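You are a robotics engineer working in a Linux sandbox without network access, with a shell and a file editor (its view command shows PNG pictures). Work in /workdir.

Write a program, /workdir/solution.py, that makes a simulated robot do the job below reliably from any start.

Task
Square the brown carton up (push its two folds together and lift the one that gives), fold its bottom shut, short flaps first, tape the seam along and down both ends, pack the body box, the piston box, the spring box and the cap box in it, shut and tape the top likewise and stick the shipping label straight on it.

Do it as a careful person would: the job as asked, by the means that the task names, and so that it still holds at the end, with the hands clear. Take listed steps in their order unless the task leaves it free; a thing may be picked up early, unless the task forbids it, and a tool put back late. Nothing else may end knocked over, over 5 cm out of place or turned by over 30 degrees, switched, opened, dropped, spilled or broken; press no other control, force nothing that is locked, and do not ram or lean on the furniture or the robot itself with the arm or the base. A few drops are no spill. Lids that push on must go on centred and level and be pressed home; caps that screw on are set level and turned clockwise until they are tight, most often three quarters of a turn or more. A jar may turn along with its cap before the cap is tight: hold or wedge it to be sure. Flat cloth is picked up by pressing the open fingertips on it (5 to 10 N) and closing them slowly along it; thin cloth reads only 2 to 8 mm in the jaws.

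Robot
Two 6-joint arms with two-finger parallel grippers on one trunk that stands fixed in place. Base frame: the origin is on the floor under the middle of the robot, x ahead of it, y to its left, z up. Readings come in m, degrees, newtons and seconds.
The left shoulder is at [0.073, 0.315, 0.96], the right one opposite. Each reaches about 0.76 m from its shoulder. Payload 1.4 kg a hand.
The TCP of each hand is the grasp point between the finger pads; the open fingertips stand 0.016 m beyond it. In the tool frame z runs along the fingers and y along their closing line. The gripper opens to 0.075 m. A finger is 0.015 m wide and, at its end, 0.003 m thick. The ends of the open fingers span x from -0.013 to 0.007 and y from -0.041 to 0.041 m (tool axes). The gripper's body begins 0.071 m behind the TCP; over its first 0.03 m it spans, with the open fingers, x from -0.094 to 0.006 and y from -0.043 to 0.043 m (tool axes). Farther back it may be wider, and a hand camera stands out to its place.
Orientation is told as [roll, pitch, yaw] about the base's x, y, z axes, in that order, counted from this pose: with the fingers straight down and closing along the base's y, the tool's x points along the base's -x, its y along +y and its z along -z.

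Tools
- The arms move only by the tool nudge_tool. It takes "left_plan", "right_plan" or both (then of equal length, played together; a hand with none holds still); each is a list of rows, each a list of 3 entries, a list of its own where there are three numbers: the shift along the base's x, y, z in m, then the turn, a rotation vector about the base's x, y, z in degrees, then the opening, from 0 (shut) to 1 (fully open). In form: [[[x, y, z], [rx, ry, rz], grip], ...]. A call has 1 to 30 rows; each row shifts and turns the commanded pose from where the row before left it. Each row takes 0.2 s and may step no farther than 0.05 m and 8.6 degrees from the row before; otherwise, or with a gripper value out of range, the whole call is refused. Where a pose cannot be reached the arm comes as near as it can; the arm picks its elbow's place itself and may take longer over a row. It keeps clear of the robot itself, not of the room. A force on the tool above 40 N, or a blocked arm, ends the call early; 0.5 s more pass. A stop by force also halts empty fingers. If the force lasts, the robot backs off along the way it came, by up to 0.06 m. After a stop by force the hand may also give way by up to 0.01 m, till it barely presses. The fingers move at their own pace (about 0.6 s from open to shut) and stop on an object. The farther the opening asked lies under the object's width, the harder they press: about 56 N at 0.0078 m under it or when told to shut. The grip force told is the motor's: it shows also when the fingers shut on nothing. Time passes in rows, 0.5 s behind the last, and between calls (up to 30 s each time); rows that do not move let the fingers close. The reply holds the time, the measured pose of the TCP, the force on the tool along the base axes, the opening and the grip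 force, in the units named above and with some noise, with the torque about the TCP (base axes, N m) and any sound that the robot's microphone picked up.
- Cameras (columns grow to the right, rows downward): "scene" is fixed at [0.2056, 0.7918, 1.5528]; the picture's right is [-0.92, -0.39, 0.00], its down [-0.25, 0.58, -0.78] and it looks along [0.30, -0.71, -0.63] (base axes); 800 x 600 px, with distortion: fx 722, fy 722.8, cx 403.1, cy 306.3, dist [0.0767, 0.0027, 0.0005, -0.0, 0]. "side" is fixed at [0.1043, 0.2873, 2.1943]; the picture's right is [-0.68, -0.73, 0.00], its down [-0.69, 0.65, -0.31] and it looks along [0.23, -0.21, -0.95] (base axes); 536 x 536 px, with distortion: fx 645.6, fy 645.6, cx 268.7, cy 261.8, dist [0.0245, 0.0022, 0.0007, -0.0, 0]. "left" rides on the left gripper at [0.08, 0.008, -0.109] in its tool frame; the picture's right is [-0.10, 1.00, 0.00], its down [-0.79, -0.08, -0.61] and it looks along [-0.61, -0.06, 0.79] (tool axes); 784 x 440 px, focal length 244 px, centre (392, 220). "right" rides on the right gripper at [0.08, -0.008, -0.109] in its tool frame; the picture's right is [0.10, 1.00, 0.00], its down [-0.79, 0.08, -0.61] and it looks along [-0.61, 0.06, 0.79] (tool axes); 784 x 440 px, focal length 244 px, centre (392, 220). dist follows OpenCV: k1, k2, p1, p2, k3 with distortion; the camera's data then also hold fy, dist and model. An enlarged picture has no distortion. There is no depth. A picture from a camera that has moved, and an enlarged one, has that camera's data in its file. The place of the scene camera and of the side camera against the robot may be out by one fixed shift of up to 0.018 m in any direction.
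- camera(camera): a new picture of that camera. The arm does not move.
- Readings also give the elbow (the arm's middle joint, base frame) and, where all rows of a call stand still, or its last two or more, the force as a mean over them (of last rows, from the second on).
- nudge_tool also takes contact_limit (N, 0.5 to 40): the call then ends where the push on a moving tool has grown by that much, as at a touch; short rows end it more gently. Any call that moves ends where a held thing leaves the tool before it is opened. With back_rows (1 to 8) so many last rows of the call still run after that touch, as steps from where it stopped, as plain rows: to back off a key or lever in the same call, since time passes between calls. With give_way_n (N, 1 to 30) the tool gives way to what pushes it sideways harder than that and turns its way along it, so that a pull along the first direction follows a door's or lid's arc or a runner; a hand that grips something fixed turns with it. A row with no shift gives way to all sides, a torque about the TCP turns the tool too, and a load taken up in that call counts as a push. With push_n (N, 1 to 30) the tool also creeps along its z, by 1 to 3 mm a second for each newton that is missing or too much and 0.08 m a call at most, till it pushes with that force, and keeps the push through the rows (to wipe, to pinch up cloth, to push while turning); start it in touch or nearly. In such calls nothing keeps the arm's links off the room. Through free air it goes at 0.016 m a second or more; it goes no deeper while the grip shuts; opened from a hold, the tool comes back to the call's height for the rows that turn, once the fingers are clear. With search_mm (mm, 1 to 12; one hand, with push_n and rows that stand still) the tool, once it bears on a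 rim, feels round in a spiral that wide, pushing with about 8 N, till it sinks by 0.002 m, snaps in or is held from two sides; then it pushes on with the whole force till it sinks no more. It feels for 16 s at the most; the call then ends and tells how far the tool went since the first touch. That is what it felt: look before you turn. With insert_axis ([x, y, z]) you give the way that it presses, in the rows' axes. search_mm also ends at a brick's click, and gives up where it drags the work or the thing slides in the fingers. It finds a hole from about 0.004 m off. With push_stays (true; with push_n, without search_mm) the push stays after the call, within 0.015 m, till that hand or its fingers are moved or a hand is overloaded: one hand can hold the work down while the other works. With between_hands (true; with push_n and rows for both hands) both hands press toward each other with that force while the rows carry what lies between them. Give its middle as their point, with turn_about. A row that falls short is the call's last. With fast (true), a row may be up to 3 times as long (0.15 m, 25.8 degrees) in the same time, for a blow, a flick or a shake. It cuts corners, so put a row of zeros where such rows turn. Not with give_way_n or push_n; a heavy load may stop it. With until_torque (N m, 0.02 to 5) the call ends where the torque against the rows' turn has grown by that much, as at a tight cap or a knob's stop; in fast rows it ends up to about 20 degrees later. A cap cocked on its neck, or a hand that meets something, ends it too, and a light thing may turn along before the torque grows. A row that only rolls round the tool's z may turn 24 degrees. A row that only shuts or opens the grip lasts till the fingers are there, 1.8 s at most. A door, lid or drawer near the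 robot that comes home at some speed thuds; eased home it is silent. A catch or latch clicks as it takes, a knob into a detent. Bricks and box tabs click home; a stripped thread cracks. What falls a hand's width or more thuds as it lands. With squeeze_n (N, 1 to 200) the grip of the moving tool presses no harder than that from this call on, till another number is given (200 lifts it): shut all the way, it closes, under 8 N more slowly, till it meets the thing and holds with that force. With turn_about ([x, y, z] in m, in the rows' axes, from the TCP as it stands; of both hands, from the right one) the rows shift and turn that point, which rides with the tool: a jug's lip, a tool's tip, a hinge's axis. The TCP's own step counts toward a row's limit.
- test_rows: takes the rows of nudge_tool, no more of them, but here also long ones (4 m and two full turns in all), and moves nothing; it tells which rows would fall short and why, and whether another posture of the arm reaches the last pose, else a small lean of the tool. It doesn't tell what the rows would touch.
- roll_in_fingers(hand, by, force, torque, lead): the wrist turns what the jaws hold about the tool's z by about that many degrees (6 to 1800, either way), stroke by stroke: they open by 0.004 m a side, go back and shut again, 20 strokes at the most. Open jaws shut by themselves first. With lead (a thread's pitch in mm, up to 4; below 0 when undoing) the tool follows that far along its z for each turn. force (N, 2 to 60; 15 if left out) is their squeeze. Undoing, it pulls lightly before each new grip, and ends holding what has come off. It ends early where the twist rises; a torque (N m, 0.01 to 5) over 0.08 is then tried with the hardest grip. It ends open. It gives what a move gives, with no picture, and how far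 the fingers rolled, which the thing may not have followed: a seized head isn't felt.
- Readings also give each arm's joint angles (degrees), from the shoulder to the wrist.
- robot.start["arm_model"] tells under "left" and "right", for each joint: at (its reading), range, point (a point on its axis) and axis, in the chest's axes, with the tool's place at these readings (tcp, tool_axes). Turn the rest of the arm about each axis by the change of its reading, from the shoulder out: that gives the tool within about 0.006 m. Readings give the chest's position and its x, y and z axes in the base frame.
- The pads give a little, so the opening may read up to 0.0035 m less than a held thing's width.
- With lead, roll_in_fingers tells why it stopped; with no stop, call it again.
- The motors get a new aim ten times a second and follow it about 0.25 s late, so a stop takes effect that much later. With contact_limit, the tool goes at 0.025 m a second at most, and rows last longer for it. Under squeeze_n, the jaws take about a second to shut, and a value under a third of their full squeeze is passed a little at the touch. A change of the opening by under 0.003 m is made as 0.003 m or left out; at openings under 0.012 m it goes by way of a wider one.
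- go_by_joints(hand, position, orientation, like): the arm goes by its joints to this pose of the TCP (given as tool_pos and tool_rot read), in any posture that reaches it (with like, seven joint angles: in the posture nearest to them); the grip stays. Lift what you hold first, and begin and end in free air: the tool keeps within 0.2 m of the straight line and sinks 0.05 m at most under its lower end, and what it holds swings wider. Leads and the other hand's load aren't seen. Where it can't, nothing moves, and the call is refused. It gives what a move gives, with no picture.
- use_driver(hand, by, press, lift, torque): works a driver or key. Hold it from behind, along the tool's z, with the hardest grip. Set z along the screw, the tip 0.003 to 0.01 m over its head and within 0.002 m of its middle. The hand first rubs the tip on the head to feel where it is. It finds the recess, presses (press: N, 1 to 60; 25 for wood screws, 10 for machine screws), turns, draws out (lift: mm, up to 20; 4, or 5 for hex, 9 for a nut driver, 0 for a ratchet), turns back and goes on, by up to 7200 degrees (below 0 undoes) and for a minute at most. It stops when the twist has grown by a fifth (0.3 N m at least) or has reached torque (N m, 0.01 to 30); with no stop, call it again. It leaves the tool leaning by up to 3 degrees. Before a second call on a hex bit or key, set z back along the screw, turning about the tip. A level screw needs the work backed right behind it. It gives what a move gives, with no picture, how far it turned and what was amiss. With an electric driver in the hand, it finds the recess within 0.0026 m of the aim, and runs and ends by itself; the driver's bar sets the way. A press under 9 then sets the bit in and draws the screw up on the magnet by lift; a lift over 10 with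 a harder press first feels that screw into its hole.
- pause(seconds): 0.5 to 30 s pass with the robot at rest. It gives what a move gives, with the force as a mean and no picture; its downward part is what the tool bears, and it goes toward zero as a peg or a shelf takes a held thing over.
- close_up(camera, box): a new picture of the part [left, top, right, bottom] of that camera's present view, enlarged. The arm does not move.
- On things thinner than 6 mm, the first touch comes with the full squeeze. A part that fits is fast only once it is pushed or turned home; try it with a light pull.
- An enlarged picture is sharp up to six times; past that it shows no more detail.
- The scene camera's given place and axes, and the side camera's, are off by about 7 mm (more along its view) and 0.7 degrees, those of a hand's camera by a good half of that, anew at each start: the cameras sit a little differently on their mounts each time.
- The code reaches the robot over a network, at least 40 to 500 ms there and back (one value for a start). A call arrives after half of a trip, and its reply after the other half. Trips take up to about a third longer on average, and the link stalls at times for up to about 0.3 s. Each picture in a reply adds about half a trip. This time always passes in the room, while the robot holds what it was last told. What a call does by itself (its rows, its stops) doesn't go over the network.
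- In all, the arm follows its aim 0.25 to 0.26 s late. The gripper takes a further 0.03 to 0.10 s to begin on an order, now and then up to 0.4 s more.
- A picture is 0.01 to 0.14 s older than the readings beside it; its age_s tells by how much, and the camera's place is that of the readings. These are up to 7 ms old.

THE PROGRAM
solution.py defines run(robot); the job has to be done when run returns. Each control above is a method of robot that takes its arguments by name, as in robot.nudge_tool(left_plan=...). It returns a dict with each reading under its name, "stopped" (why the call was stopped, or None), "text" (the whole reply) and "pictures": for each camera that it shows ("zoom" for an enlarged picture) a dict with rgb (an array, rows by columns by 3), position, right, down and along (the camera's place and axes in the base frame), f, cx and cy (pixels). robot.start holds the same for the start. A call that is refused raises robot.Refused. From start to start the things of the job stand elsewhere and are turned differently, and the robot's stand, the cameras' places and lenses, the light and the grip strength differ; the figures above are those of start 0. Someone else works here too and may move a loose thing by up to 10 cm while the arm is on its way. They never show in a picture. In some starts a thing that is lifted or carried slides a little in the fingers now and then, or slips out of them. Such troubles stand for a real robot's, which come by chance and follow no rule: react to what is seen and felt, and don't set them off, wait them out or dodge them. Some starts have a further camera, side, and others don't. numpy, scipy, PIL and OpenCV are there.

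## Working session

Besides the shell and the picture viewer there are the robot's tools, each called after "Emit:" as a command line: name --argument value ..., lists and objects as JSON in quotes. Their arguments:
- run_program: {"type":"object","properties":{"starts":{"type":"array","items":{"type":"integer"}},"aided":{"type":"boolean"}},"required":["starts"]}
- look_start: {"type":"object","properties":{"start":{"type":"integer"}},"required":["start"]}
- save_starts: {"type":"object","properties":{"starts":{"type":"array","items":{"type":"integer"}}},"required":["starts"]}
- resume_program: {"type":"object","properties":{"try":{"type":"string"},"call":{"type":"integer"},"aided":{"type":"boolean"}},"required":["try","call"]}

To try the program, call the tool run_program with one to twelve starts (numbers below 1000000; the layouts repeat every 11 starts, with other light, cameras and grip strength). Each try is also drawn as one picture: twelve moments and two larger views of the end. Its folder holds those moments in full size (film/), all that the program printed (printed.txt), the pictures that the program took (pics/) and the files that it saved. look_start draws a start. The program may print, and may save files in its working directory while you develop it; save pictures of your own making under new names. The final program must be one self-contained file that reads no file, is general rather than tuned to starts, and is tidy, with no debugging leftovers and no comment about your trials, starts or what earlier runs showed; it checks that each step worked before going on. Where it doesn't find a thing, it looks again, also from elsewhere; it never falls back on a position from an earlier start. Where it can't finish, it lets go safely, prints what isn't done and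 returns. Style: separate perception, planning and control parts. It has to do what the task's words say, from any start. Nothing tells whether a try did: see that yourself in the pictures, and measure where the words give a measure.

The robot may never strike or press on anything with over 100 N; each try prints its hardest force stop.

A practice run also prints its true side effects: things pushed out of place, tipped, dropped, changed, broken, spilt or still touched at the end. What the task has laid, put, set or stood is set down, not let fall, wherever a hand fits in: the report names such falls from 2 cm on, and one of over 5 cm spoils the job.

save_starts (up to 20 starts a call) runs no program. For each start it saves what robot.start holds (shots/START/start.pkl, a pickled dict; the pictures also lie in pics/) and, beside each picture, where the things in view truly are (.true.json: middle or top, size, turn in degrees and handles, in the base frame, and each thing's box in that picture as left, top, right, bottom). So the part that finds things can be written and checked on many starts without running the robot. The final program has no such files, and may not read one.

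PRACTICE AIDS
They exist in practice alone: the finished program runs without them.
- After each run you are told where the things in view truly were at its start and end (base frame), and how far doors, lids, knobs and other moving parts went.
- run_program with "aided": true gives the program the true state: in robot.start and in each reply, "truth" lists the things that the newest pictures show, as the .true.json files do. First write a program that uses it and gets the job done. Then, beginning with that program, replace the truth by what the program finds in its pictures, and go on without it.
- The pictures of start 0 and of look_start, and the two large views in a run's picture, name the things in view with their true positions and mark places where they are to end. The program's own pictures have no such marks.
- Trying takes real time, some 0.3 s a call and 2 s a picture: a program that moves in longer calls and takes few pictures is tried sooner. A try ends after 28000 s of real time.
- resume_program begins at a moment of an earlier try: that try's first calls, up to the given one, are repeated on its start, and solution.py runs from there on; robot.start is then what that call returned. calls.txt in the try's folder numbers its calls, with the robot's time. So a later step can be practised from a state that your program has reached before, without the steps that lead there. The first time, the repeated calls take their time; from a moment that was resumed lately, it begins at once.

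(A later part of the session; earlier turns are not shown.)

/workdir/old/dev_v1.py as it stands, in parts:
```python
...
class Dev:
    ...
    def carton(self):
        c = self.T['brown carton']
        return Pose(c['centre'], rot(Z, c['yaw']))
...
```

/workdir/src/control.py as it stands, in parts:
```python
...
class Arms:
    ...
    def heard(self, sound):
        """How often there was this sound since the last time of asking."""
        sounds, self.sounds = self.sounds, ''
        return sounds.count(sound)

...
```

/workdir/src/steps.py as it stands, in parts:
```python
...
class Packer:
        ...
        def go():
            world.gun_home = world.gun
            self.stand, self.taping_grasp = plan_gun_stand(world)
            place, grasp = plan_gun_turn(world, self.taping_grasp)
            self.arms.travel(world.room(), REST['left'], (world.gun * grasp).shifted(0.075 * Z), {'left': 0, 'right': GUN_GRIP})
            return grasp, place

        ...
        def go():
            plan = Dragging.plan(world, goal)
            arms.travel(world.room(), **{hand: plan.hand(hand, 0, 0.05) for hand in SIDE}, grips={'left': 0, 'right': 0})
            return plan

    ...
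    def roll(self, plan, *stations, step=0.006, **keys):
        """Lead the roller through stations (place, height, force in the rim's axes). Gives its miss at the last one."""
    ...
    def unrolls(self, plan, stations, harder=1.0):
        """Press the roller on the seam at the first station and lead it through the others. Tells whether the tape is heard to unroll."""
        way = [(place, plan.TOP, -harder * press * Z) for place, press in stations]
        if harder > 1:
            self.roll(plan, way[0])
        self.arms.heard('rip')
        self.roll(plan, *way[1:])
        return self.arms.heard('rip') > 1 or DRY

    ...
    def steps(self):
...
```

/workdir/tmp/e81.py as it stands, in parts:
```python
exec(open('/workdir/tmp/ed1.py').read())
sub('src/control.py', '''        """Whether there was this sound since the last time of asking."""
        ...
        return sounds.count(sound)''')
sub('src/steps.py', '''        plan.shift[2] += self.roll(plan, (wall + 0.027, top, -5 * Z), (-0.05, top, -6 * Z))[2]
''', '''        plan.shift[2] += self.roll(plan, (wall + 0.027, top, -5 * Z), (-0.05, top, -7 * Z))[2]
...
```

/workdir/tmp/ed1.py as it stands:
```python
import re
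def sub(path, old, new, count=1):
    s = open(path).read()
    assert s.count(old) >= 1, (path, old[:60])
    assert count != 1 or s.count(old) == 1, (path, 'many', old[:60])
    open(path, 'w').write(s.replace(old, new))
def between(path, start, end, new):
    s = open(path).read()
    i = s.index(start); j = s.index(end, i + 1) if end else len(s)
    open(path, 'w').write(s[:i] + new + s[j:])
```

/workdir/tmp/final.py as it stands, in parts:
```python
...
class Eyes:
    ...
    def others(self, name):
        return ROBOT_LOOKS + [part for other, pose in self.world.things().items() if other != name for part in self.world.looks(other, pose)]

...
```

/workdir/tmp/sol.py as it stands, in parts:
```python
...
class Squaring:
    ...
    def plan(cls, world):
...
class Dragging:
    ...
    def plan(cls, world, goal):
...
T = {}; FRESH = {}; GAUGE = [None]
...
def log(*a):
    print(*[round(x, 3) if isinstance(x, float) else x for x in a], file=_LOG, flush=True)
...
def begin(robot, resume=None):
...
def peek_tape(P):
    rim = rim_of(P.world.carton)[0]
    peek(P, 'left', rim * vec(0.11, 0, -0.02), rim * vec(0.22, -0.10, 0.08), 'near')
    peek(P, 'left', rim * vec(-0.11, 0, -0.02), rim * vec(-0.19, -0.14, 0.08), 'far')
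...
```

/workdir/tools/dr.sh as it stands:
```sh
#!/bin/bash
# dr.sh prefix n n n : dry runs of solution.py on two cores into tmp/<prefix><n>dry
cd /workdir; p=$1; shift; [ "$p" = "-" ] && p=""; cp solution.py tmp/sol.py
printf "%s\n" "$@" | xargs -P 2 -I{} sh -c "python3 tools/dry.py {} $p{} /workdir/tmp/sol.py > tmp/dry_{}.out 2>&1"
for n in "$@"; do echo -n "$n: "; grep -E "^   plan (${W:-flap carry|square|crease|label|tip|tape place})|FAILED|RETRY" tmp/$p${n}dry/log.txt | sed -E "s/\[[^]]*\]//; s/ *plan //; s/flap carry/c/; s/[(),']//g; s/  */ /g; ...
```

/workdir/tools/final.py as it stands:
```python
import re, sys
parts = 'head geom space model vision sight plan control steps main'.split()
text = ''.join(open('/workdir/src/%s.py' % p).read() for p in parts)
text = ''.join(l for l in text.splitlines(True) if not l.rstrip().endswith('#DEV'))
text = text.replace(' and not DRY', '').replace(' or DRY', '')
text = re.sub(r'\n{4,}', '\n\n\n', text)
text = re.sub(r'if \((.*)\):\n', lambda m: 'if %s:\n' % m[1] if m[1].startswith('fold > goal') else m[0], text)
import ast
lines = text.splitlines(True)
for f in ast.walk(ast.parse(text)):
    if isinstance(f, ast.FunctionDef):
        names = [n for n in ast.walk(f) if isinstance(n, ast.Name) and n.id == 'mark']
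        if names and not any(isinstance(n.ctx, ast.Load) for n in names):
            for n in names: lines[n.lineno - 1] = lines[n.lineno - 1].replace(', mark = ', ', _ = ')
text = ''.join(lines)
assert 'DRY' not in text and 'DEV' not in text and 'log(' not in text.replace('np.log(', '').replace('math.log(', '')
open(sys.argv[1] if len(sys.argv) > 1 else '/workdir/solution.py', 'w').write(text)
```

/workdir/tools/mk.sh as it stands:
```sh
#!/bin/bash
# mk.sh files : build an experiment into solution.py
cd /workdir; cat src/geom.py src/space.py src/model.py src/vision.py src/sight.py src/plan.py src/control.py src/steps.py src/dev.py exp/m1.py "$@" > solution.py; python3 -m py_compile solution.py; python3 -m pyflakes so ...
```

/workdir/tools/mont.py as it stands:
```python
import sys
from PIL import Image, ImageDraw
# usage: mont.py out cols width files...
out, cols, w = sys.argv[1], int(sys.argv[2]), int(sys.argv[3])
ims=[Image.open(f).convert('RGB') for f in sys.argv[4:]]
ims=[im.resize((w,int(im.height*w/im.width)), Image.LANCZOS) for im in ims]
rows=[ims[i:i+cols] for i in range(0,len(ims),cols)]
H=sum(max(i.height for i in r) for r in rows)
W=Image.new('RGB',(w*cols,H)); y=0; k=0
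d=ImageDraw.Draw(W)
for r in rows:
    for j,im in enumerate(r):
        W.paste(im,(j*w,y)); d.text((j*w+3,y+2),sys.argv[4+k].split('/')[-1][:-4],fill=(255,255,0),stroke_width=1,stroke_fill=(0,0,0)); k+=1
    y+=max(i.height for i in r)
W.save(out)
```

```bash
cd /workdir && grep -A12 "FAILED" runs/081_start86/log.txt | tail -4 | cut -c1-200; cat > exp/t3.py <<'EOF'
spy = lambda arms: None
_real, _weak = Packer.unrolls, {'n': 0, 'k': None}
def _unrolls(P, plan, stations, harder=1.0):
    arms = P.arms
    if _weak['k'] is not None and harder == 1.0 and abs(stations[-1][0] - _weak['k']) < 0.01 and not _weak['n']:
        _weak['n'] = 1
        log('WEAK', stations)
        (a, p), (b, q) = stations
        arms.heard('rip')
        P.roll(plan, (a + 0.008, plan.TOP, -p * Z), (a + 0.012, plan.TOP, -Z), (b, plan.TOP, -Z))
        return arms.heard('rip') > 1
    ok = _real(P, plan, stations, harder)
    log('UNROLL', stations[-1], harder, ok)
    return ok
Packer.unrolls = _unrolls
def run(robot):
    P, arms, world, cp = begin(robot)
    go(P, 0, 'survey')
    c = world.carton.p[:2]
    _weak['k'] = next((k for k, p in {0.0: (0.398, 0.115), 0.05: (0.42, 0.167), 0.093: (0.458, 0.032)}.items() if np.linalg.norm(np.array(T['brown carton']['centre'][:2]) - p) < 0.005), None)
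    log('weak', _weak)
    go(P, 'gun', 'bottom')
    try:
        peek_tape(P)
    except Exception as e:
        log('peek', e)
EOF
tools/mk.sh exp/t3.py; W="tape" timeout 400 tools/dr.sh - 2 3; grep -E "WEAK|UNROLL|weak|FAILED" tmp/2dry/log.txt tmp/3dry/log.txt | cut -c1-150; grep -A3 UNROLL tmp/2dry/log.txt | grep move | cut -c1-160
```

```text
    ~~~~~~~~~~~^^^^^^^^^^^^^^^^^^^^^^^^^^^^^^^^^^^^^^^^^^^^^^^^^^^^^^^^^^^^^^^^^^^^^^^^^^^^^^^^^^^^^^^^^^^^^^^^^^^^^^^^^^^^^^^^^^^^^^^^^^^^^^^^^^^^^^^^^^^^^^^^^^^^^^^^^^^^^^^^^^^^^^^^^^^^^^^^^^^^^^
AttributeError: Can't get local object 'run.<locals>.unrolls'

   plan look [ -0.    -0.     0.    37.89 -22.03  76.22] 0.585
2: tape place 0.113;tape 0.185; margin  arms 0.004
3: tape place 0.129;tape 0.199; margin  arms 
tmp/2dry/log.txt:weak {'n': 0, 'k': 0.0}
tmp/2dry/log.txt:WEAK [(-0.05, 7.0), (0.0, 8.0)]
tmp/2dry/log.txt:UNROLL (0.0, 8.0) 1.25 True
tmp/2dry/log.txt:UNROLL (0.05, 7.0) 1.0 True
tmp/2dry/log.txt:UNROLL (0.093, 5.5) 1.0 True
tmp/3dry/log.txt:weak {'n': 0, 'k': 0.05}
tmp/3dry/log.txt:UNROLL (0.0, 8.0) 1.0 True
tmp/3dry/log.txt:WEAK [(0.0, 8.0), (0.05, 7.0)]
tmp/3dry/log.txt:UNROLL (0.05, 7.0) 1.25 True
tmp/3dry/log.txt:UNROLL (0.093, 5.5) 1.0 True
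179 move t327 R 249 9 1060 e -4 -7 -19/-2 3 -1 F -0 -0 0 w0
180 move t331 R 165 42 1013 e -2 -6 -30/-4 3 -1 F -0 -0 0 w0
   !! body 180 move right -0.035
181 move t332 R 169 48 1045 e 3 -0 1/1 -1 -1 F -0 -0 0 w0
   !! body 181 move right -0.035
```

Emit:
run_program --starts '[86,65,53,79,80,81]' --aided true

```text
start 86: the program ran to its end; ended at 584 s after 363 calls; force stops 0; side effects: none; picture: runs/082_start86/film.png
truly, at the start (base frame, m): brown carton middle [0.478, 0.003, 0.742], turned -99.0 degrees; body box middle [0.437, 0.287, 0.762], turned -88.0 degrees; brown carton inside top [0.436, 0.01, 0.818], turned -99.0 degrees; piston box middle [0.437, 0.199, 0.762], turned -93.0 degrees; spring box middle [0.559, 0.287, 0.762], turned -91.0 degrees; cap box middle [0.559, 0.199, 0.762], turned -87.0 degrees; shipping label middle [0.425, -0.48, 0.815], turned -107.0 degrees; label feeder middle [0.45, -0.487, 0.777], turned -107.0 degrees; brown carton right bottom flap middle [0.369, -0.162, 0.744], turned to -0.0 degrees (shut 90.0, open 0.0); brown carton right wall middle [0.45, -0.175, 0.744], turned to 2.0 degrees (shut 90.0, open 0.0); brown carton back bottom flap middle [0.37, -0.132, 0.751], turned to 0.0 degrees (shut 90.0, open 0.0); red tape gun middle [0.572, -0.309, 0.769], turned -2.0 degrees; brown carton back wall middle [0.455, -0.145, 0.751], turned to 178.0 degrees (shut 90.0, open 0.0); brown carton back top flap middle [0.54, -0.158, 0.751], turned to 0.0 degrees (shut 90.0, open 0.0)
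truly, at the end (base frame, m): brown carton middle [0.476, -0.087, 0.864], turned -16.0 degrees; body box middle [0.437, 0.287, 0.762], turned -88.0 degrees; brown carton inside top [0.497, -0.014, 0.906], turned -16.0 degrees; piston box middle [0.437, 0.199, 0.762], turned -93.0 degrees; spring box middle [0.559, 0.287, 0.762], turned -91.0 degrees; cap box middle [0.559, 0.199, 0.762], turned -87.0 degrees; shipping label middle [0.425, -0.48, 0.815], turned -107.0 degrees; brown carton right bottom flap middle [0.563, -0.033, 0.908], turned to 89.9 degrees (shut 90.0, open 0.0); brown carton right wall middle [0.6, -0.043, 0.864], turned to 89.6 degrees (shut 90.0, open 0.0); brown carton back bottom flap middle [0.508, 0.023, 0.912], turned to 90.2 degrees (shut 90.0, open 0.0); brown carton front bottom flap middle [0.486, -0.051, 0.912], turned to 90.2 degrees (shut 90.0, open 0.0); brown carton back wall middle [0.519, 0.06, 0.864], turned to 90.4 degrees (shut 90.0, open 0.0); brown carton right top flap middle [0.6, -0.043, 0.782], turned to 0.0 degrees (shut 90.0, open 0.0); brown carton left bottom flap middle [0.431, 0.005, 0.908], turned to 89.9 degrees (shut 90.0, open 0.0); brown carton back top flap middle [0.518, 0.059, 0.778], turned to 1.8 degrees (shut 90.0, open 0.0); brown carton front top flap middle [0.476, -0.087, 0.778], turned to 0.3 degrees (shut 90.0, open 0.0)
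truly, parts that move: brown carton right bottom flap turns from 90 (shut) to 0 (open) degrees: -0 at the start, -0 to 144 on the way, 89.9 at the end; brown carton right wall turns from 90 (shut) to 0 (open) degrees: 2 at the start, 2 to 92.1 on the way, 89.6 at the end; brown carton back bottom flap turns from 90 (shut) to 0 (open) degrees: 0 at the start, -4.9 to 90.3 on the way, 90.2 at the end; brown carton back wall turns from 90 (shut) to 0 (open) degrees: 178 at the start, 45 to 178 on the way, 90.4 at the end; brown carton back top flap turns from 90 (shut) to 0 (open) degrees: 0 at the start, 0 to 2.8 on the way, 1.8 at the end; brown carton left bottom flap turns from 90 (shut) to 0 (open) degrees: 0 at the start, 0 to 142.3 on the way, 89.9 at the end; brown carton right top flap turns from 90 (shut) to 0 (open) degrees: -0 at the start, -0 to -0 on the way, 0 at the end; brown carton left wall turns from 90 (shut) to 0 (open) degrees: 2 at the start, 2 to 135 on the way, 89.6 at the end

start 65: the program ran to its end; ended at 762 s after 370 calls; force stops 0; side effects: none; picture: runs/082_start65/film.png
truly, at the start (base frame, m): brown carton middle [0.505, 0.207, 0.742], turned -66.0 degrees; body box middle [0.44, 0.49, 0.762], turned -88.0 degrees; brown carton inside top [0.466, 0.19, 0.818], turned -66.0 degrees; piston box middle [0.439, 0.402, 0.762], turned -93.0 degrees; spring box middle [0.562, 0.489, 0.762], turned -91.0 degrees; cap box middle [0.561, 0.401, 0.762], turned -87.0 degrees; shipping label middle [0.437, -0.316, 0.815], turned -106.0 degrees; grey goods tray middle [0.5, 0.445, 0.745], turned -90.0 degrees; brown carton back bottom flap middle [0.486, 0.035, 0.751], turned to 0.0 degrees (shut 90.0,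 open 0.0); brown carton front bottom flap middle [0.426, 0.172, 0.742], turned to 0.0 degrees (shut 90.0, open 0.0); brown carton left bottom flap middle [0.417, 0.201, 0.748], turned to 0.0 degrees (shut 90.0, open 0.0); brown carton right bottom flap middle [0.501, 0.009, 0.744], turned to -0.0 degrees (shut 90.0, open 0.0); brown carton left wall middle [0.493, 0.234, 0.748], turned to 2.0 degrees (shut 90.0, open 0.0); brown carton left top flap middle [0.568, 0.267, 0.748], turned to 0.0 degrees (shut 90.0, open 0.0); brown carton back wall middle [0.565, 0.069, 0.751], turned to 178.0 degrees (shut 90.0, open 0.0); brown carton front top flap middle [0.584, 0.241, 0.742], turned to 0.0 degrees (shut 90.0, open 0.0)
truly, at the end (base frame, m): brown carton middle [0.461, 0.003, 0.864], turned -18.0 degrees; body box middle [0.44, 0.49, 0.762], turned -88.0 degrees; brown carton inside top [0.484, 0.076, 0.906], turned -18.0 degrees; piston box middle [0.439, 0.402, 0.762], turned -93.0 degrees; spring box middle [0.562, 0.489, 0.762], turned -91.0 degrees; cap box middle [0.561, 0.401, 0.762], turned -87.0 degrees; shipping label middle [0.437, -0.316, 0.815], turned -106.0 degrees; brown carton right bottom flap middle [0.551, 0.056, 0.908], turned to 89.8 degrees (shut 90.0, open 0.0); brown carton right wall middle [0.588, 0.044, 0.864], turned to 88.9 degrees (shut 90.0, open 0.0); brown carton back bottom flap middle [0.499, 0.113, 0.912], turned to 90.1 degrees (shut 90.0, open 0.0); brown carton front bottom flap middle [0.473, 0.04, 0.912], turned to 90.1 degrees (shut 90.0, open 0.0); brown carton back wall middle [0.51, 0.149, 0.864], turned to 91.1 degrees (shut 90.0, open 0.0); brown carton right top flap middle [0.588, 0.044, 0.782], turned to 0.0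 degrees (shut 90.0, open 0.0); brown carton left bottom flap middle [0.42, 0.096, 0.908], turned to 89.8 degrees (shut 90.0, open 0.0); brown carton back top flap middle [0.51, 0.148, 0.778], turned to 1.1 degrees (shut 90.0, open 0.0); brown carton front top flap middle [0.461, 0.004, 0.778], turned to 0.6 degrees (shut 90.0, open 0.0)
truly, parts that move: brown carton back bottom flap turns from 90 (shut) to 0 (open) degrees: 0 at the start, -2.5 to 90.3 on the way, 90.1 at the end; brown carton front bottom flap turns from 90 (shut) to 0 (open) degrees: 0 at the start, -2.3 to 90.3 on the way, 90.1 at the end; brown carton left bottom flap turns from 90 (shut) to 0 (open) degrees: 0 at the start, 0 to 145.7 on the way, 89.8 at the end; brown carton right bottom flap turns from 90 (shut) to 0 (open) degrees: -0 at the start, -0 to 142.5 on the way, 89.8 at the end; brown carton left wall turns from 90 (shut) to 0 (open) degrees: 2 at the start, 2 to 135 on the way, 88.9 at the end; brown carton left top flap turns from 90 (shut) to 0 (open) degrees: 0 at the start, 0 to 0 on the way, -0 at the end; brown carton back wall turns from 90 (shut) to 0 (open) degrees: 178 at the start, 45 to 178 on the way, 91.1 at the end; brown carton front top flap turns from 90 (shut) to 0 (open) degrees: 0 at the start, -0.5 to 1.7 on the way, 0.6 at the end

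start 53: the program ran to its end; ended at 645 s after 357 calls; force stops 0; side effects: none; picture: runs/082_start53/film.png
truly, at the start (base frame, m): brown carton middle [0.478, 0.003, 0.742], turned -99.0 degrees; body box middle [0.437, 0.287, 0.762], turned -88.0 degrees; brown carton inside top [0.436, 0.01, 0.818], turned -99.0 degrees; piston box middle [0.437, 0.199, 0.762], turned -93.0 degrees; spring box middle [0.559, 0.287, 0.762], turned -91.0 degrees; cap box middle [0.559, 0.199, 0.762], turned -87.0 degrees; shipping label middle [0.425, -0.48, 0.815], turned -107.0 degrees; brown carton back bottom flap middle [0.37, -0.132, 0.751], turned to 0.0 degrees (shut 90.0, open 0.0); brown carton back wall middle [0.455, -0.145, 0.751], turned to 178.0 degrees (shut 90.0, open 0.0); brown carton front bottom flap middle [0.392, 0.016, 0.742], turned to 0.0 degrees (shut 90.0, open 0.0); brown carton left bottom flap middle [0.401, 0.045, 0.748], turned to 0.0 degrees (shut 90.0, open 0.0); brown carton left wall middle [0.482, 0.033, 0.748], turned to 2.0 degrees (shut 90.0, open 0.0); brown carton back top flap middle [0.54, -0.158, 0.751], turned to 0.0 degrees (shut 90.0, open 0.0); brown carton front top flap middle [0.563, -0.01, 0.742], turned to 0.0 degrees (shut 90.0, open 0.0); brown carton left top flap middle [0.564, 0.02, 0.748], turned to 0.0 degrees (shut 90.0, open 0.0); red tape gun middle [0.572, -0.309, 0.769], turned -2.0 degrees
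truly, at the end (base frame, m): brown carton middle [0.498, -0.075, 0.864], turned -10.0 degrees; body box middle [0.437, 0.287, 0.762], turned -88.0 degrees; brown carton inside top [0.511, 0.001, 0.906], turned -10.0 degrees; piston box middle [0.437, 0.199, 0.762], turned -93.0 degrees; spring box middle [0.559, 0.287, 0.762], turned -91.0 degrees; cap box middle [0.559, 0.199, 0.762], turned -87.0 degrees; shipping label middle [0.425, -0.48, 0.815], turned -107.0 degrees; brown carton right bottom flap middle [0.579, -0.011, 0.908], turned to 89.9 degrees (shut 90.0, open 0.0); brown carton right wall middle [0.617, -0.018, 0.864], turned to 89.6 degrees (shut 90.0, open 0.0); brown carton back bottom flap middle [0.519, 0.039, 0.912], turned to 90.1 degrees (shut 90.0, open 0.0); brown carton front bottom flap middle [0.504, -0.037, 0.912], turned to 90.2 degrees (shut 90.0, open 0.0); brown carton back wall middle [0.525, 0.076, 0.864], turned to 90.4 degrees (shut 90.0, open 0.0); brown carton left bottom flap middle [0.444, 0.012, 0.908], turned to 89.9 degrees (shut 90.0, open 0.0); brown carton right top flap middle [0.617, -0.018, 0.782], turned to 0.0 degrees (shut 90.0, open 0.0); brown carton back top flap middle [0.525, 0.076, 0.778], turned to 0.8 degrees (shut 90.0, open 0.0); brown carton front top flap middle [0.498, -0.075, 0.778], turned to -0.4 degrees (shut 90.0, open 0.0)
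truly, parts that move: brown carton back bottom flap turns from 90 (shut) to 0 (open) degrees: 0 at the start, -5.9 to 90.3 on the way, 90.1 at the end; brown carton back wall turns from 90 (shut) to 0 (open) degrees: 178 at the start, 45 to 178 on the way, 90.4 at the end; brown carton front bottom flap turns from 90 (shut) to 0 (open) degrees: 0 at the start, -2.3 to 90.3 on the way, 90.2 at the end; brown carton left bottom flap turns from 90 (shut) to 0 (open) degrees: 0 at the start, 0 to 140.8 on the way, 89.9 at the end; brown carton left wall turns from 90 (shut) to 0 (open) degrees: 2 at the start, 2 to 135 on the way, 89.6 at the end; brown carton back top flap turns from 90 (shut) to 0 (open) degrees: 0 at the start, 0 to 3.1 on the way, 0.8 at the end; brown carton front top flap turns from 90 (shut) to 0 (open) degrees: 0 at the start, -0.6 to 1.7 on the way, -0.4 at the end; brown carton left top flap turns from 90 (shut) to 0 (open) degrees: 0 at the start, 0 to 0 on the way, 0 at the end

start 79: the program ran to its end; ended at 767 s after 368 calls; force stops 0; side effects: none; picture: runs/082_start79/film.png
truly, at the start (base frame, m): brown carton middle [0.398, 0.115, 0.742], turned -84.0 degrees; body box middle [0.329, 0.384, 0.762], turned -89.0 degrees; brown carton inside top [0.356, 0.111, 0.818], turned -84.0 degrees; piston box middle [0.328, 0.296, 0.762], turned -94.0 degrees; spring box middle [0.451, 0.382, 0.762], turned -92.0 degrees; cap box middle [0.45, 0.294, 0.762], turned -88.0 degrees; shipping label middle [0.331, -0.387, 0.815], turned -80.0 degrees; brown carton back bottom flap middle [0.328, -0.043, 0.751], turned to 0.0 degrees (shut 90.0, open 0.0); brown carton right bottom flap middle [0.335, -0.072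, 0.744], turned to -0.0 degrees (shut 90.0, open 0.0); grey goods tray middle [0.39, 0.339, 0.745], turned -91.0 degrees; brown carton back wall middle [0.414, -0.034, 0.751], turned to 178.0 degrees (shut 90.0, open 0.0); brown carton front bottom flap middle [0.312, 0.106, 0.742], turned to 0.0 degrees (shut 90.0, open 0.0); brown carton right wall middle [0.417, -0.064, 0.744], turned to 2.0 degrees (shut 90.0, open 0.0); brown carton left bottom flap middle [0.313, 0.137, 0.748], turned to 0.0 degrees (shut 90.0, open 0.0); brown carton left wall middle [0.395, 0.145, 0.748], turned to 2.0 degrees (shut 90.0, open 0.0); brown carton back top flap middle [0.499, -0.024, 0.751], turned to 0.0 degrees (shut 90.0, open 0.0)
truly, at the end (base frame, m): brown carton middle [0.445, -0.135, 0.864], turned -9.0 degrees; body box middle [0.329, 0.384, 0.762], turned -89.0 degrees; brown carton inside top [0.457, -0.059, 0.906], turned -9.0 degrees; piston box middle [0.328, 0.296, 0.762], turned -94.0 degrees; spring box middle [0.451, 0.382, 0.762], turned -92.0 degrees; cap box middle [0.45, 0.294, 0.762], turned -88.0 degrees; shipping label middle [0.331, -0.387, 0.815], turned -80.0 degrees; brown carton right bottom flap middle [0.527, -0.069, 0.908], turned to 89.8 degrees (shut 90.0, open 0.0); brown carton right wall middle [0.565, -0.076, 0.864], turned to 88.3 degrees (shut 90.0, open 0.0); brown carton back bottom flap middle [0.467, -0.022, 0.912], turned to 90.1 degrees (shut 90.0, open 0.0); brown carton front bottom flap middle [0.451, -0.097, 0.912], turned to 90.1 degrees (shut 90.0, open 0.0); brown carton back wall middle [0.473, 0.016, 0.864], turned to 91.7 degrees (shut 90.0, open 0.0); brown carton right top flap middle [0.565, -0.076, 0.782], turned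 to 0.1 degrees (shut 90.0, open 0.0); brown carton left bottom flap middle [0.391, -0.05, 0.908], turned to 89.8 degrees (shut 90.0, open 0.0); brown carton back top flap middle [0.473, 0.015, 0.778], turned to 2.1 degrees (shut 90.0, open 0.0); brown carton front top flap middle [0.445, -0.135, 0.778], turned to 0.5 degrees (shut 90.0, open 0.0)
truly, parts that move: brown carton back bottom flap turns from 90 (shut) to 0 (open) degrees: 0 at the start, -7.4 to 90.3 on the way, 90.1 at the end; brown carton right bottom flap turns from 90 (shut) to 0 (open) degrees: -0 at the start, -0 to 137.1 on the way, 89.8 at the end; brown carton back wall turns from 90 (shut) to 0 (open) degrees: 178 at the start, 45 to 178 on the way, 91.7 at the end; brown carton front bottom flap turns from 90 (shut) to 0 (open) degrees: 0 at the start, -2.2 to 90.3 on the way, 90.1 at the end; brown carton right wall turns from 90 (shut) to 0 (open) degrees: 2 at the start, 2 to 135 on the way, 88.3 at the end; brown carton left bottom flap turns from 90 (shut) to 0 (open) degrees: 0 at the start, 0 to 145.8 on the way, 89.8 at the end; brown carton left wall turns from 90 (shut) to 0 (open) degrees: 2 at the start, 2 to 122.6 on the way, 88.3 at the end; brown carton back top flap turns from 90 (shut) to 0 (open) degrees: 0 at the start, 0 to 3.6 on the way, 2.1 at the end

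start 80: the program ran to its end; ended at 590 s after 364 calls; force stops 0; side effects: none; picture: runs/082_start80/film.png
truly, at the start (base frame, m): brown carton middle [0.42, 0.167, 0.742], turned -78.0 degrees; body box middle [0.387, 0.437, 0.762], turned -88.0 degrees; brown carton inside top [0.379, 0.158, 0.818], turned -78.0 degrees; piston box middle [0.387, 0.349, 0.762], turned -93.0 degrees; spring box middle [0.509, 0.437, 0.762], turned -91.0 degrees; cap box middle [0.509, 0.349, 0.762], turned -87.0 degrees; shipping label middle [0.422, -0.337, 0.815], turned -97.0 degrees; brown carton back bottom flap middle [0.367, 0.002, 0.751], turned to 0.0 degrees (shut 90.0, open 0.0); brown carton front bottom flap middle [0.336, 0.149, 0.742], turned to 0.0 degrees (shut 90.0, open 0.0); brown carton left bottom flap middle [0.333, 0.179, 0.748], turned to 0.0 degrees (shut 90.0, open 0.0); brown carton back wall middle [0.451, 0.02, 0.751], turned to 178.0 degrees (shut 90.0, open 0.0); grey goods tray middle [0.448, 0.393, 0.745], turned -90.0 degrees; brown carton left wall middle [0.414, 0.196, 0.748], turned to 2.0 degrees (shut 90.0, open 0.0); brown carton back top flap middle [0.536, 0.038, 0.751], turned to 0.0 degrees (shut 90.0, open 0.0); brown carton left top flap middle [0.494, 0.213, 0.748], turned to 0.0 degrees (shut 90.0, open 0.0); red tape gun middle [0.461, -0.164, 0.769], turned -3.0 degrees
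truly, at the end (base frame, m): brown carton middle [0.474, -0.052, 0.864], turned -17.0 degrees; body box middle [0.387, 0.437, 0.762], turned -88.0 degrees; brown carton inside top [0.496, 0.022, 0.906], turned -17.0 degrees; piston box middle [0.387, 0.349, 0.762], turned -93.0 degrees; spring box middle [0.509, 0.437, 0.762], turned -91.0 degrees; cap box middle [0.509, 0.349, 0.762], turned -87.0 degrees; shipping label middle [0.422, -0.337, 0.815], turned -97.0 degrees; brown carton right bottom flap middle [0.562, 0.002, 0.908], turned to 89.9 degrees (shut 90.0, open 0.0); brown carton right wall middle [0.599, -0.01, 0.864], turned to 89.6 degrees (shut 90.0, open 0.0); brown carton back bottom flap middle [0.508, 0.059, 0.912], turned to 90.1 degrees (shut 90.0, open 0.0); brown carton front bottom flap middle [0.485, -0.015, 0.912], turned to 90.2 degrees (shut 90.0, open 0.0); brown carton back wall middle [0.52, 0.095, 0.864], turned to 90.4 degrees (shut 90.0, open 0.0); brown carton right top flap middle [0.599, -0.01, 0.782], turned to 0.0 degrees (shut 90.0, open 0.0); brown carton left bottom flap middle [0.431, 0.042, 0.908], turned to 89.9 degrees (shut 90.0, open 0.0); brown carton back top flap middle [0.519, 0.094, 0.778], turned to 1.5 degrees (shut 90.0, open 0.0); brown carton front top flap middle [0.474, -0.052, 0.778], turned to 0.0 degrees (shut 90.0, open 0.0)
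truly, parts that move: brown carton back bottom flap turns from 90 (shut) to 0 (open) degrees: 0 at the start, -7.5 to 90.3 on the way, 90.1 at the end; brown carton front bottom flap turns from 90 (shut) to 0 (open) degrees: 0 at the start, -2.3 to 90.4 on the way, 90.2 at the end; brown carton left bottom flap turns from 90 (shut) to 0 (open) degrees: 0 at the start, 0 to 142.9 on the way, 89.9 at the end; brown carton back wall turns from 90 (shut) to 0 (open) degrees: 178 at the start, 45 to 178 on the way, 90.4 at the end; brown carton left wall turns from 90 (shut) to 0 (open) degrees: 2 at the start, 2 to 135 on the way, 89.6 at the end; brown carton back top flap turns from 90 (shut) to 0 (open) degrees: 0 at the start, 0 to 3.7 on the way, 1.5 at the end; brown carton left top flap turns from 90 (shut) to 0 (open) degrees: 0 at the start, 0 to 0 on the way, -0 at the end; brown carton front top flap turns from 90 (shut) to 0 (open) degrees: 0 at the start, -1.4 to 3 on the way, 0 at the end

start 81: the program ran to its end; ended at 686 s after 374 calls; force stops 0; side effects: none; picture: runs/082_start81/film.png
truly, at the start (base frame, m): brown carton middle [0.458, 0.032, 0.742], turned 19.0 degrees; body box middle [0.388, 0.326, 0.762], turned -83.0 degrees; brown carton inside top [0.471, -0.009, 0.819], turned 19.0 degrees; piston box middle [0.396, 0.238, 0.762], turned -88.0 degrees; spring box middle [0.51, 0.336, 0.762], turned -86.0 degrees; cap box middle [0.517, 0.249, 0.762], turned -82.0 degrees; shipping label middle [0.423, -0.428, 0.815], turned -103.0 degrees; brown carton left bottom flap middle [0.456, -0.056, 0.748], turned to 0.0 degrees (shut 90.0, open 0.0); brown carton left wall middle [0.429, 0.022, 0.749],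 turned to 2.0 degrees (shut 90.0, open 0.0); brown carton front bottom flap middle [0.486, -0.05, 0.742], turned to 0.3 degrees (shut 90.0, open 0.0); brown carton left top flap middle [0.402, 0.1, 0.749], turned to 0.0 degrees (shut 90.0, open 0.0); red tape gun middle [0.472, -0.261, 0.769], turned 6.0 degrees; brown carton front top flap middle [0.43, 0.113, 0.743], turned to 0.0 degrees (shut 90.0, open 0.0); brown carton back bottom flap middle [0.627, -0.001, 0.751], turned to 0.0 degrees (shut 90.0, open 0.0); brown carton back wall middle [0.599, 0.08, 0.751], turned to 178.0 degrees (shut 90.0, open 0.0); brown carton back top flap middle [0.571, 0.162, 0.752], turned to -0.4 degrees (shut 90.0, open 0.0)
truly, at the end (base frame, m): brown carton middle [0.493, -0.101, 0.864], turned -20.0 degrees; body box middle [0.388, 0.326, 0.762], turned -83.0 degrees; brown carton inside top [0.52, -0.029, 0.906], turned -20.0 degrees; piston box middle [0.396, 0.239, 0.762], turned -88.0 degrees; spring box middle [0.51, 0.336, 0.762], turned -86.0 degrees; cap box middle [0.517, 0.249, 0.762], turned -82.0 degrees; shipping label middle [0.423, -0.428, 0.815], turned -103.0 degrees; brown carton right bottom flap middle [0.586, -0.053, 0.908], turned to 89.8 degrees (shut 90.0, open 0.0); brown carton right wall middle [0.621, -0.067, 0.864], turned to 89.0 degrees (shut 90.0, open 0.0); brown carton back bottom flap middle [0.536, 0.006, 0.912], turned to 90.1 degrees (shut 90.0, open 0.0); brown carton front bottom flap middle [0.507, -0.066, 0.912], turned to 90.1 degrees (shut 90.0, open 0.0); brown carton back wall middle [0.549, 0.042, 0.864], turned to 91.0 degrees (shut 90.0, open 0.0); brown carton right top flap middle [0.621, -0.067, 0.782], turned to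 0.0 degrees (shut 90.0, open 0.0); brown carton left bottom flap middle [0.456, -0.006, 0.908], turned to 89.8 degrees (shut 90.0, open 0.0); brown carton back top flap middle [0.548, 0.041, 0.778], turned to 2.0 degrees (shut 90.0, open 0.0); brown carton front top flap middle [0.493, -0.101, 0.778], turned to -0.1 degrees (shut 90.0, open 0.0)
truly, parts that move: brown carton left bottom flap turns from 90 (shut) to 0 (open) degrees: 0 at the start, 0 to 143.4 on the way, 89.8 at the end; brown carton left wall turns from 90 (shut) to 0 (open) degrees: 2 at the start, 2 to 135 on the way, 89 at the end; brown carton front bottom flap turns from 90 (shut) to 0 (open) degrees: 0.3 at the start, -2.4 to 90.3 on the way, 90.1 at the end; brown carton left top flap turns from 90 (shut) to 0 (open) degrees: 0 at the start, 0 to 0 on the way, -0 at the end; brown carton front top flap turns from 90 (shut) to 0 (open) degrees: 0 at the start, -1.3 to 1.4 on the way, -0.1 at the end; brown carton back bottom flap turns from 90 (shut) to 0 (open) degrees: 0 at the start, -6.9 to 90.3 on the way, 90.1 at the end; brown carton back wall turns from 90 (shut) to 0 (open) degrees: 178 at the start, 45 to 178 on the way, 91 at the end; brown carton back top flap turns from 90 (shut) to 0 (open) degrees: -0.4 at the start, -1.5 to 4 on the way, 2 at the end
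```

```bash
cd /workdir; for n in 86 65 53 79 80 81; do echo "== $n"; python3 - runs/082_start$n/log.txt <<'EOF'
import sys, re
L = open(sys.argv[1]).read().split('\n'); rip = 0; snap = 0; F = ''; out = []; on = False
for l in L:
    if 'plan tape [' in l: on = True
    if 'RETRY' in l or 'FAILED' in l or 'STOP' in l: out.append('\n' + l[:130] + '\n')
    if not on: continue
    m = re.match(r'\d+ move .*R (\S+) (\S+) (\S+) e (\S+) (\S+) (\S+)/(\S+) (\S+) (\S+) F (\S+) (\S+) (\S+) w(\d+)', l)
    if m: F = m.group(12) + ('' if m.group(13) == '22' else ' w' + m.group(13))
    if 'heard' in l: rip += l.count('rip'); snap += l.count('snap')
    m = re.match(r'\s+(roller|tilt \d+) \[(.*?)\]', l)
    if m:
        p = [float(x) for x in m.group(2).split()]
        out.append('%s%.0f,%.0f,%.0f F%s%s%s |' % ('' if m.group(1) == 'roller' else 't', *p, F, ' r%d' % rip if rip else '', ' SNAP' if snap else '')); rip = snap = 0
    if l.startswith(('WEAK', 'UNROLL')): out.append('<' + l.split()[0] + ' ' + l.split()[-1] + '>')
print(' '.join(out))
EOF
done; ls runs/082_start86 | grep -v "cp_\|see_"; python3 tools/mont.py tmp/a.png 6 270 $(for k in z near far; do for n in 86 65 53 79 80 81; do ls runs/082_start$n/$k*.png | tail -1; done; done)
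```

```text
== 86
-126,2,-53 F-4 | -123,1,-15 F-4 r2 | -125,1,-12 F-4 | -98,-1,14 F-4 | -98,-1,13 F-0 r1 | -67,-0,11 F2 r1 | -11,3,10 F3 r2 | <UNROLL True> 43,3,11 F2 r2 | <UNROLL True> 87,-0,12 F1 r3 | <UNROLL True> 88,-2,14 F-3 | 123,-4,-19 F-3 | 111,-1,-13 F-4 r1 | 110,-4,-29 F-3 r1 | 109,-1,-45 F-3 r1 | t110,4,-49 F-4 | t110,6,-52 F-4 | t111,6,-50 F-4 | t115,9,-55 F-3 SNAP |
== 65
-126,1,-50 F-4 | -125,1,-16 F-4 r2 | -125,-3,-3 F-5 | -99,1,14 F-3 | -103,-1,12 F-0 r1 | -67,0,10 F2 r1 | -13,2,10 F3 r3 | <UNROLL True> 41,2,11 F2 r3 | <UNROLL True> 84,-2,12 F2 r3 | <UNROLL True> 84,-2,15 F-3 | 121,-6,-9 F-3 | 109,4,-13 F-4 | 108,-1,-25 F-3 r1 | 108,-1,-40 F-4 r1 | t110,5,-52 F-4 | t111,8,-53 F-5 | t113,6,-51 F-3 | t113,10,-55 F-4 SNAP |
== 53
-126,0,-50 F-4 | -123,2,-16 F-5 r2 | -125,1,-10 F-4 | -97,-1,16 F-4 | -103,-3,14 F-0 r1 | -74,-1,12 F3 r1 | -12,4,12 F4 r2 | <UNROLL True> 41,2,13 F2 r3 | <UNROLL True> 86,0,13 F1 r3 | <UNROLL True> 86,-1,15 F-2 | 122,-6,-16 F-3 | 111,0,-12 F-5 r1 | 104,3,-29 F-3 | 103,2,-44 F-3 r1 | t105,3,-48 F-3 | t107,4,-50 F-4 | t108,2,-50 F-4 SNAP |
== 79
-121,3,-52 F-4 | -118,1,-12 F-6 r1 | -121,2,-11 F-4 | -94,-3,19 F-4 | -96,-3,8 F0 r1 | -70,-1,7 F2 r1 | <WEAK 8.0)]> -3,1,9 F-2 r1 | -50,-3,8 F-4 | -50,0,6 F2 r1 | -14,5,6 F5 r2 | <UNROLL True> 47,3,6 F2 r3 | <UNROLL True> 93,-0,7 F2 r3 | <UNROLL True> 91,-1,10 F-2 | 129,-1,-26 F-3 | 115,-2,-19 F-4 | 114,-3,-35 F-4 r1 | 114,-1,-51 F-4 r1 | t115,3,-57 F-5 | t115,3,-55 F-4 | t114,6,-58 F-5 | t116,7,-59 F-4 SNAP |
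== 80
-120,-1,-54 F-4 | -116,0,-19 F-5 r2 | -119,1,-18 F-5 | -92,-1,14 F-2 | -96,-3,13 F0 r1 | -60,3,11 F3 r1 | -5,5,10 F3 r2 | <UNROLL True> <WEAK 7.0)]> 54,-4,13 F-4 r1 | -45,-4,13 F-4 | -43,1,11 F4 r1 | 50,8,10 F3 r1 | <UNROLL True> 94,-1,10 F3 r2 | <UNROLL True> 95,-2,12 F-2 | 132,-5,-15 F-4 | 117,3,-15 F-3 | 111,4,-33 F-3 r1 | 111,2,-49 F-3 r1 | t113,2,-54 F-5 | t113,3,-52 F-5 | t114,3,-52 F-4 SNAP |
== 81
-122,-1,-52 F-3 | -119,1,-15 F-5 r1 | -122,2,-14 F-3 | -95,-3,15 F-4 | -98,-1,14 F-2 | -68,1,13 F2 r1 | -10,4,13 F3 r2 | <UNROLL True> 45,4,13 F2 r3 | <UNROLL True> <WEAK 5.5)]> 90,-6,17 F-1 | 0,-3,15 F-5 | 3,-0,14 F-0 r1 | 85,5,13 F3 r1 | <UNROLL True> 86,1,17 F-3 | 125,-2,-16 F-3 | 115,-3,-11 F-3 | 111,3,-31 F-3 r1 | 111,2,-46 F-3 | t112,0,-49 F-6 | t112,1,-48 F-4 | t113,2,-47 F-6 | t114,2,-48 F-6 SNAP |
calls.txt
far.pkl
far.png
film
film.png
log.txt
near.pkl
near.png
pics
printed.txt
solution.py
z356.pkl
z356.png
```

View /workdir/tmp/a.png

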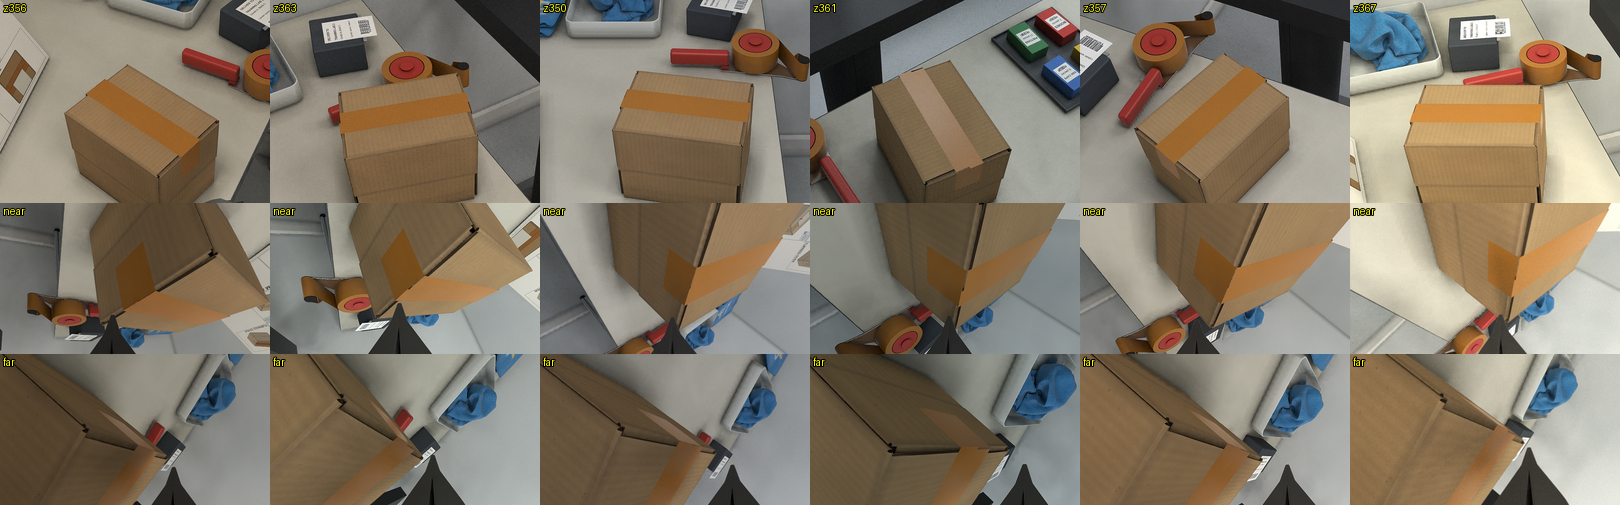

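```bash
cd /workdir && python3 - <<'EOF'
exec(open('/workdir/tmp/ed1.py').read())
sub('src/steps.py', '''        """Press the roller on the seam at the first station and lead it through the others. Tells whether the tape is heard to unroll."""''',
 '''        """Lead the roller along the seam through stations (place, force). Tells whether the tape is heard to unroll."""''')
EOF
python3 tools/final.py && python3 tools/lint.py solution.py; cp solution.py old/final_083.py; rm -rf old/v83; cp -r src old/v83; diff old/final_080.py solution.py
```

```text
once only: []
unused in stages 1640 {'last'}
unused in contact 1647 {'fold'}
undefined: set()
attrs stored only: set()
longest [(165, 2850), (164, 1352), (163, 2960), (161, 917), (160, 2880), (160, 1791), (160, 1687), (159, 1517)] over 150: 16
1920c1920
<         """Whether there was this sound since the last time of asking."""
---
>         """How often there was this sound since the last time of asking."""
1922c1922
<         return sound in sounds
---
>         return sounds.count(sound)
2854c2854,2873
<         plan.shift[2] += self.roll(plan, (wall + 0.027, top, -5 * Z), (-0.05, top, -6 * Z))[2]
---
>         plan.shift[2] += self.roll(plan, (wall + 0.027, top, -5 * Z), (-0.05, top, -7 * Z))[2]
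> 
>     def unrolls(self, plan, stations, harder=1.0):
>         """Lead the roller along the seam through stations (place, force). Tells whether the tape is heard to unroll."""
>         way = [(place, plan.TOP, -harder * press * Z) for place, press in stations]
>         if harder > 1:
>             self.roll(plan, way[0])
>         self.arms.heard('rip')
>         self.roll(plan, *way[1:])
>         return self.arms.heard('rip') > 1
> 
>     def tape_top(self, plan):
>         """Roll the tape along the seam; go back over a stretch where it has not taken."""
>         stations = [(-0.05, 7.0), (0.0, 8.0), (0.05, 7.0), (plan.END - 0.024, 5.5)]
>         for k in range(1, len(stations)):
>             if not self.unrolls(plan, stations[k - 1:k + 1]):
>                 again = stations[max(0, k - 2):k + 1]
>                 self.roll(plan, *[(place, plan.TOP, -Z) for place, _ in again[::-1]])
>                 if not self.unrolls(plan, again, 1.25):
>                     raise Failed('the tape does not unroll')
2892,2896c2911
<         for place, press in ((0.0, 6.0), (0.05, 5.7), (plan.END - 0.024, 5.0)):
<             arms.heard('rip')
<             self.roll(plan, (place, plan.TOP, -press * Z))
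<             if not arms.heard('rip'):
<                 raise Failed('the tape does not unroll')
---
>         self.tape_top(plan)
```

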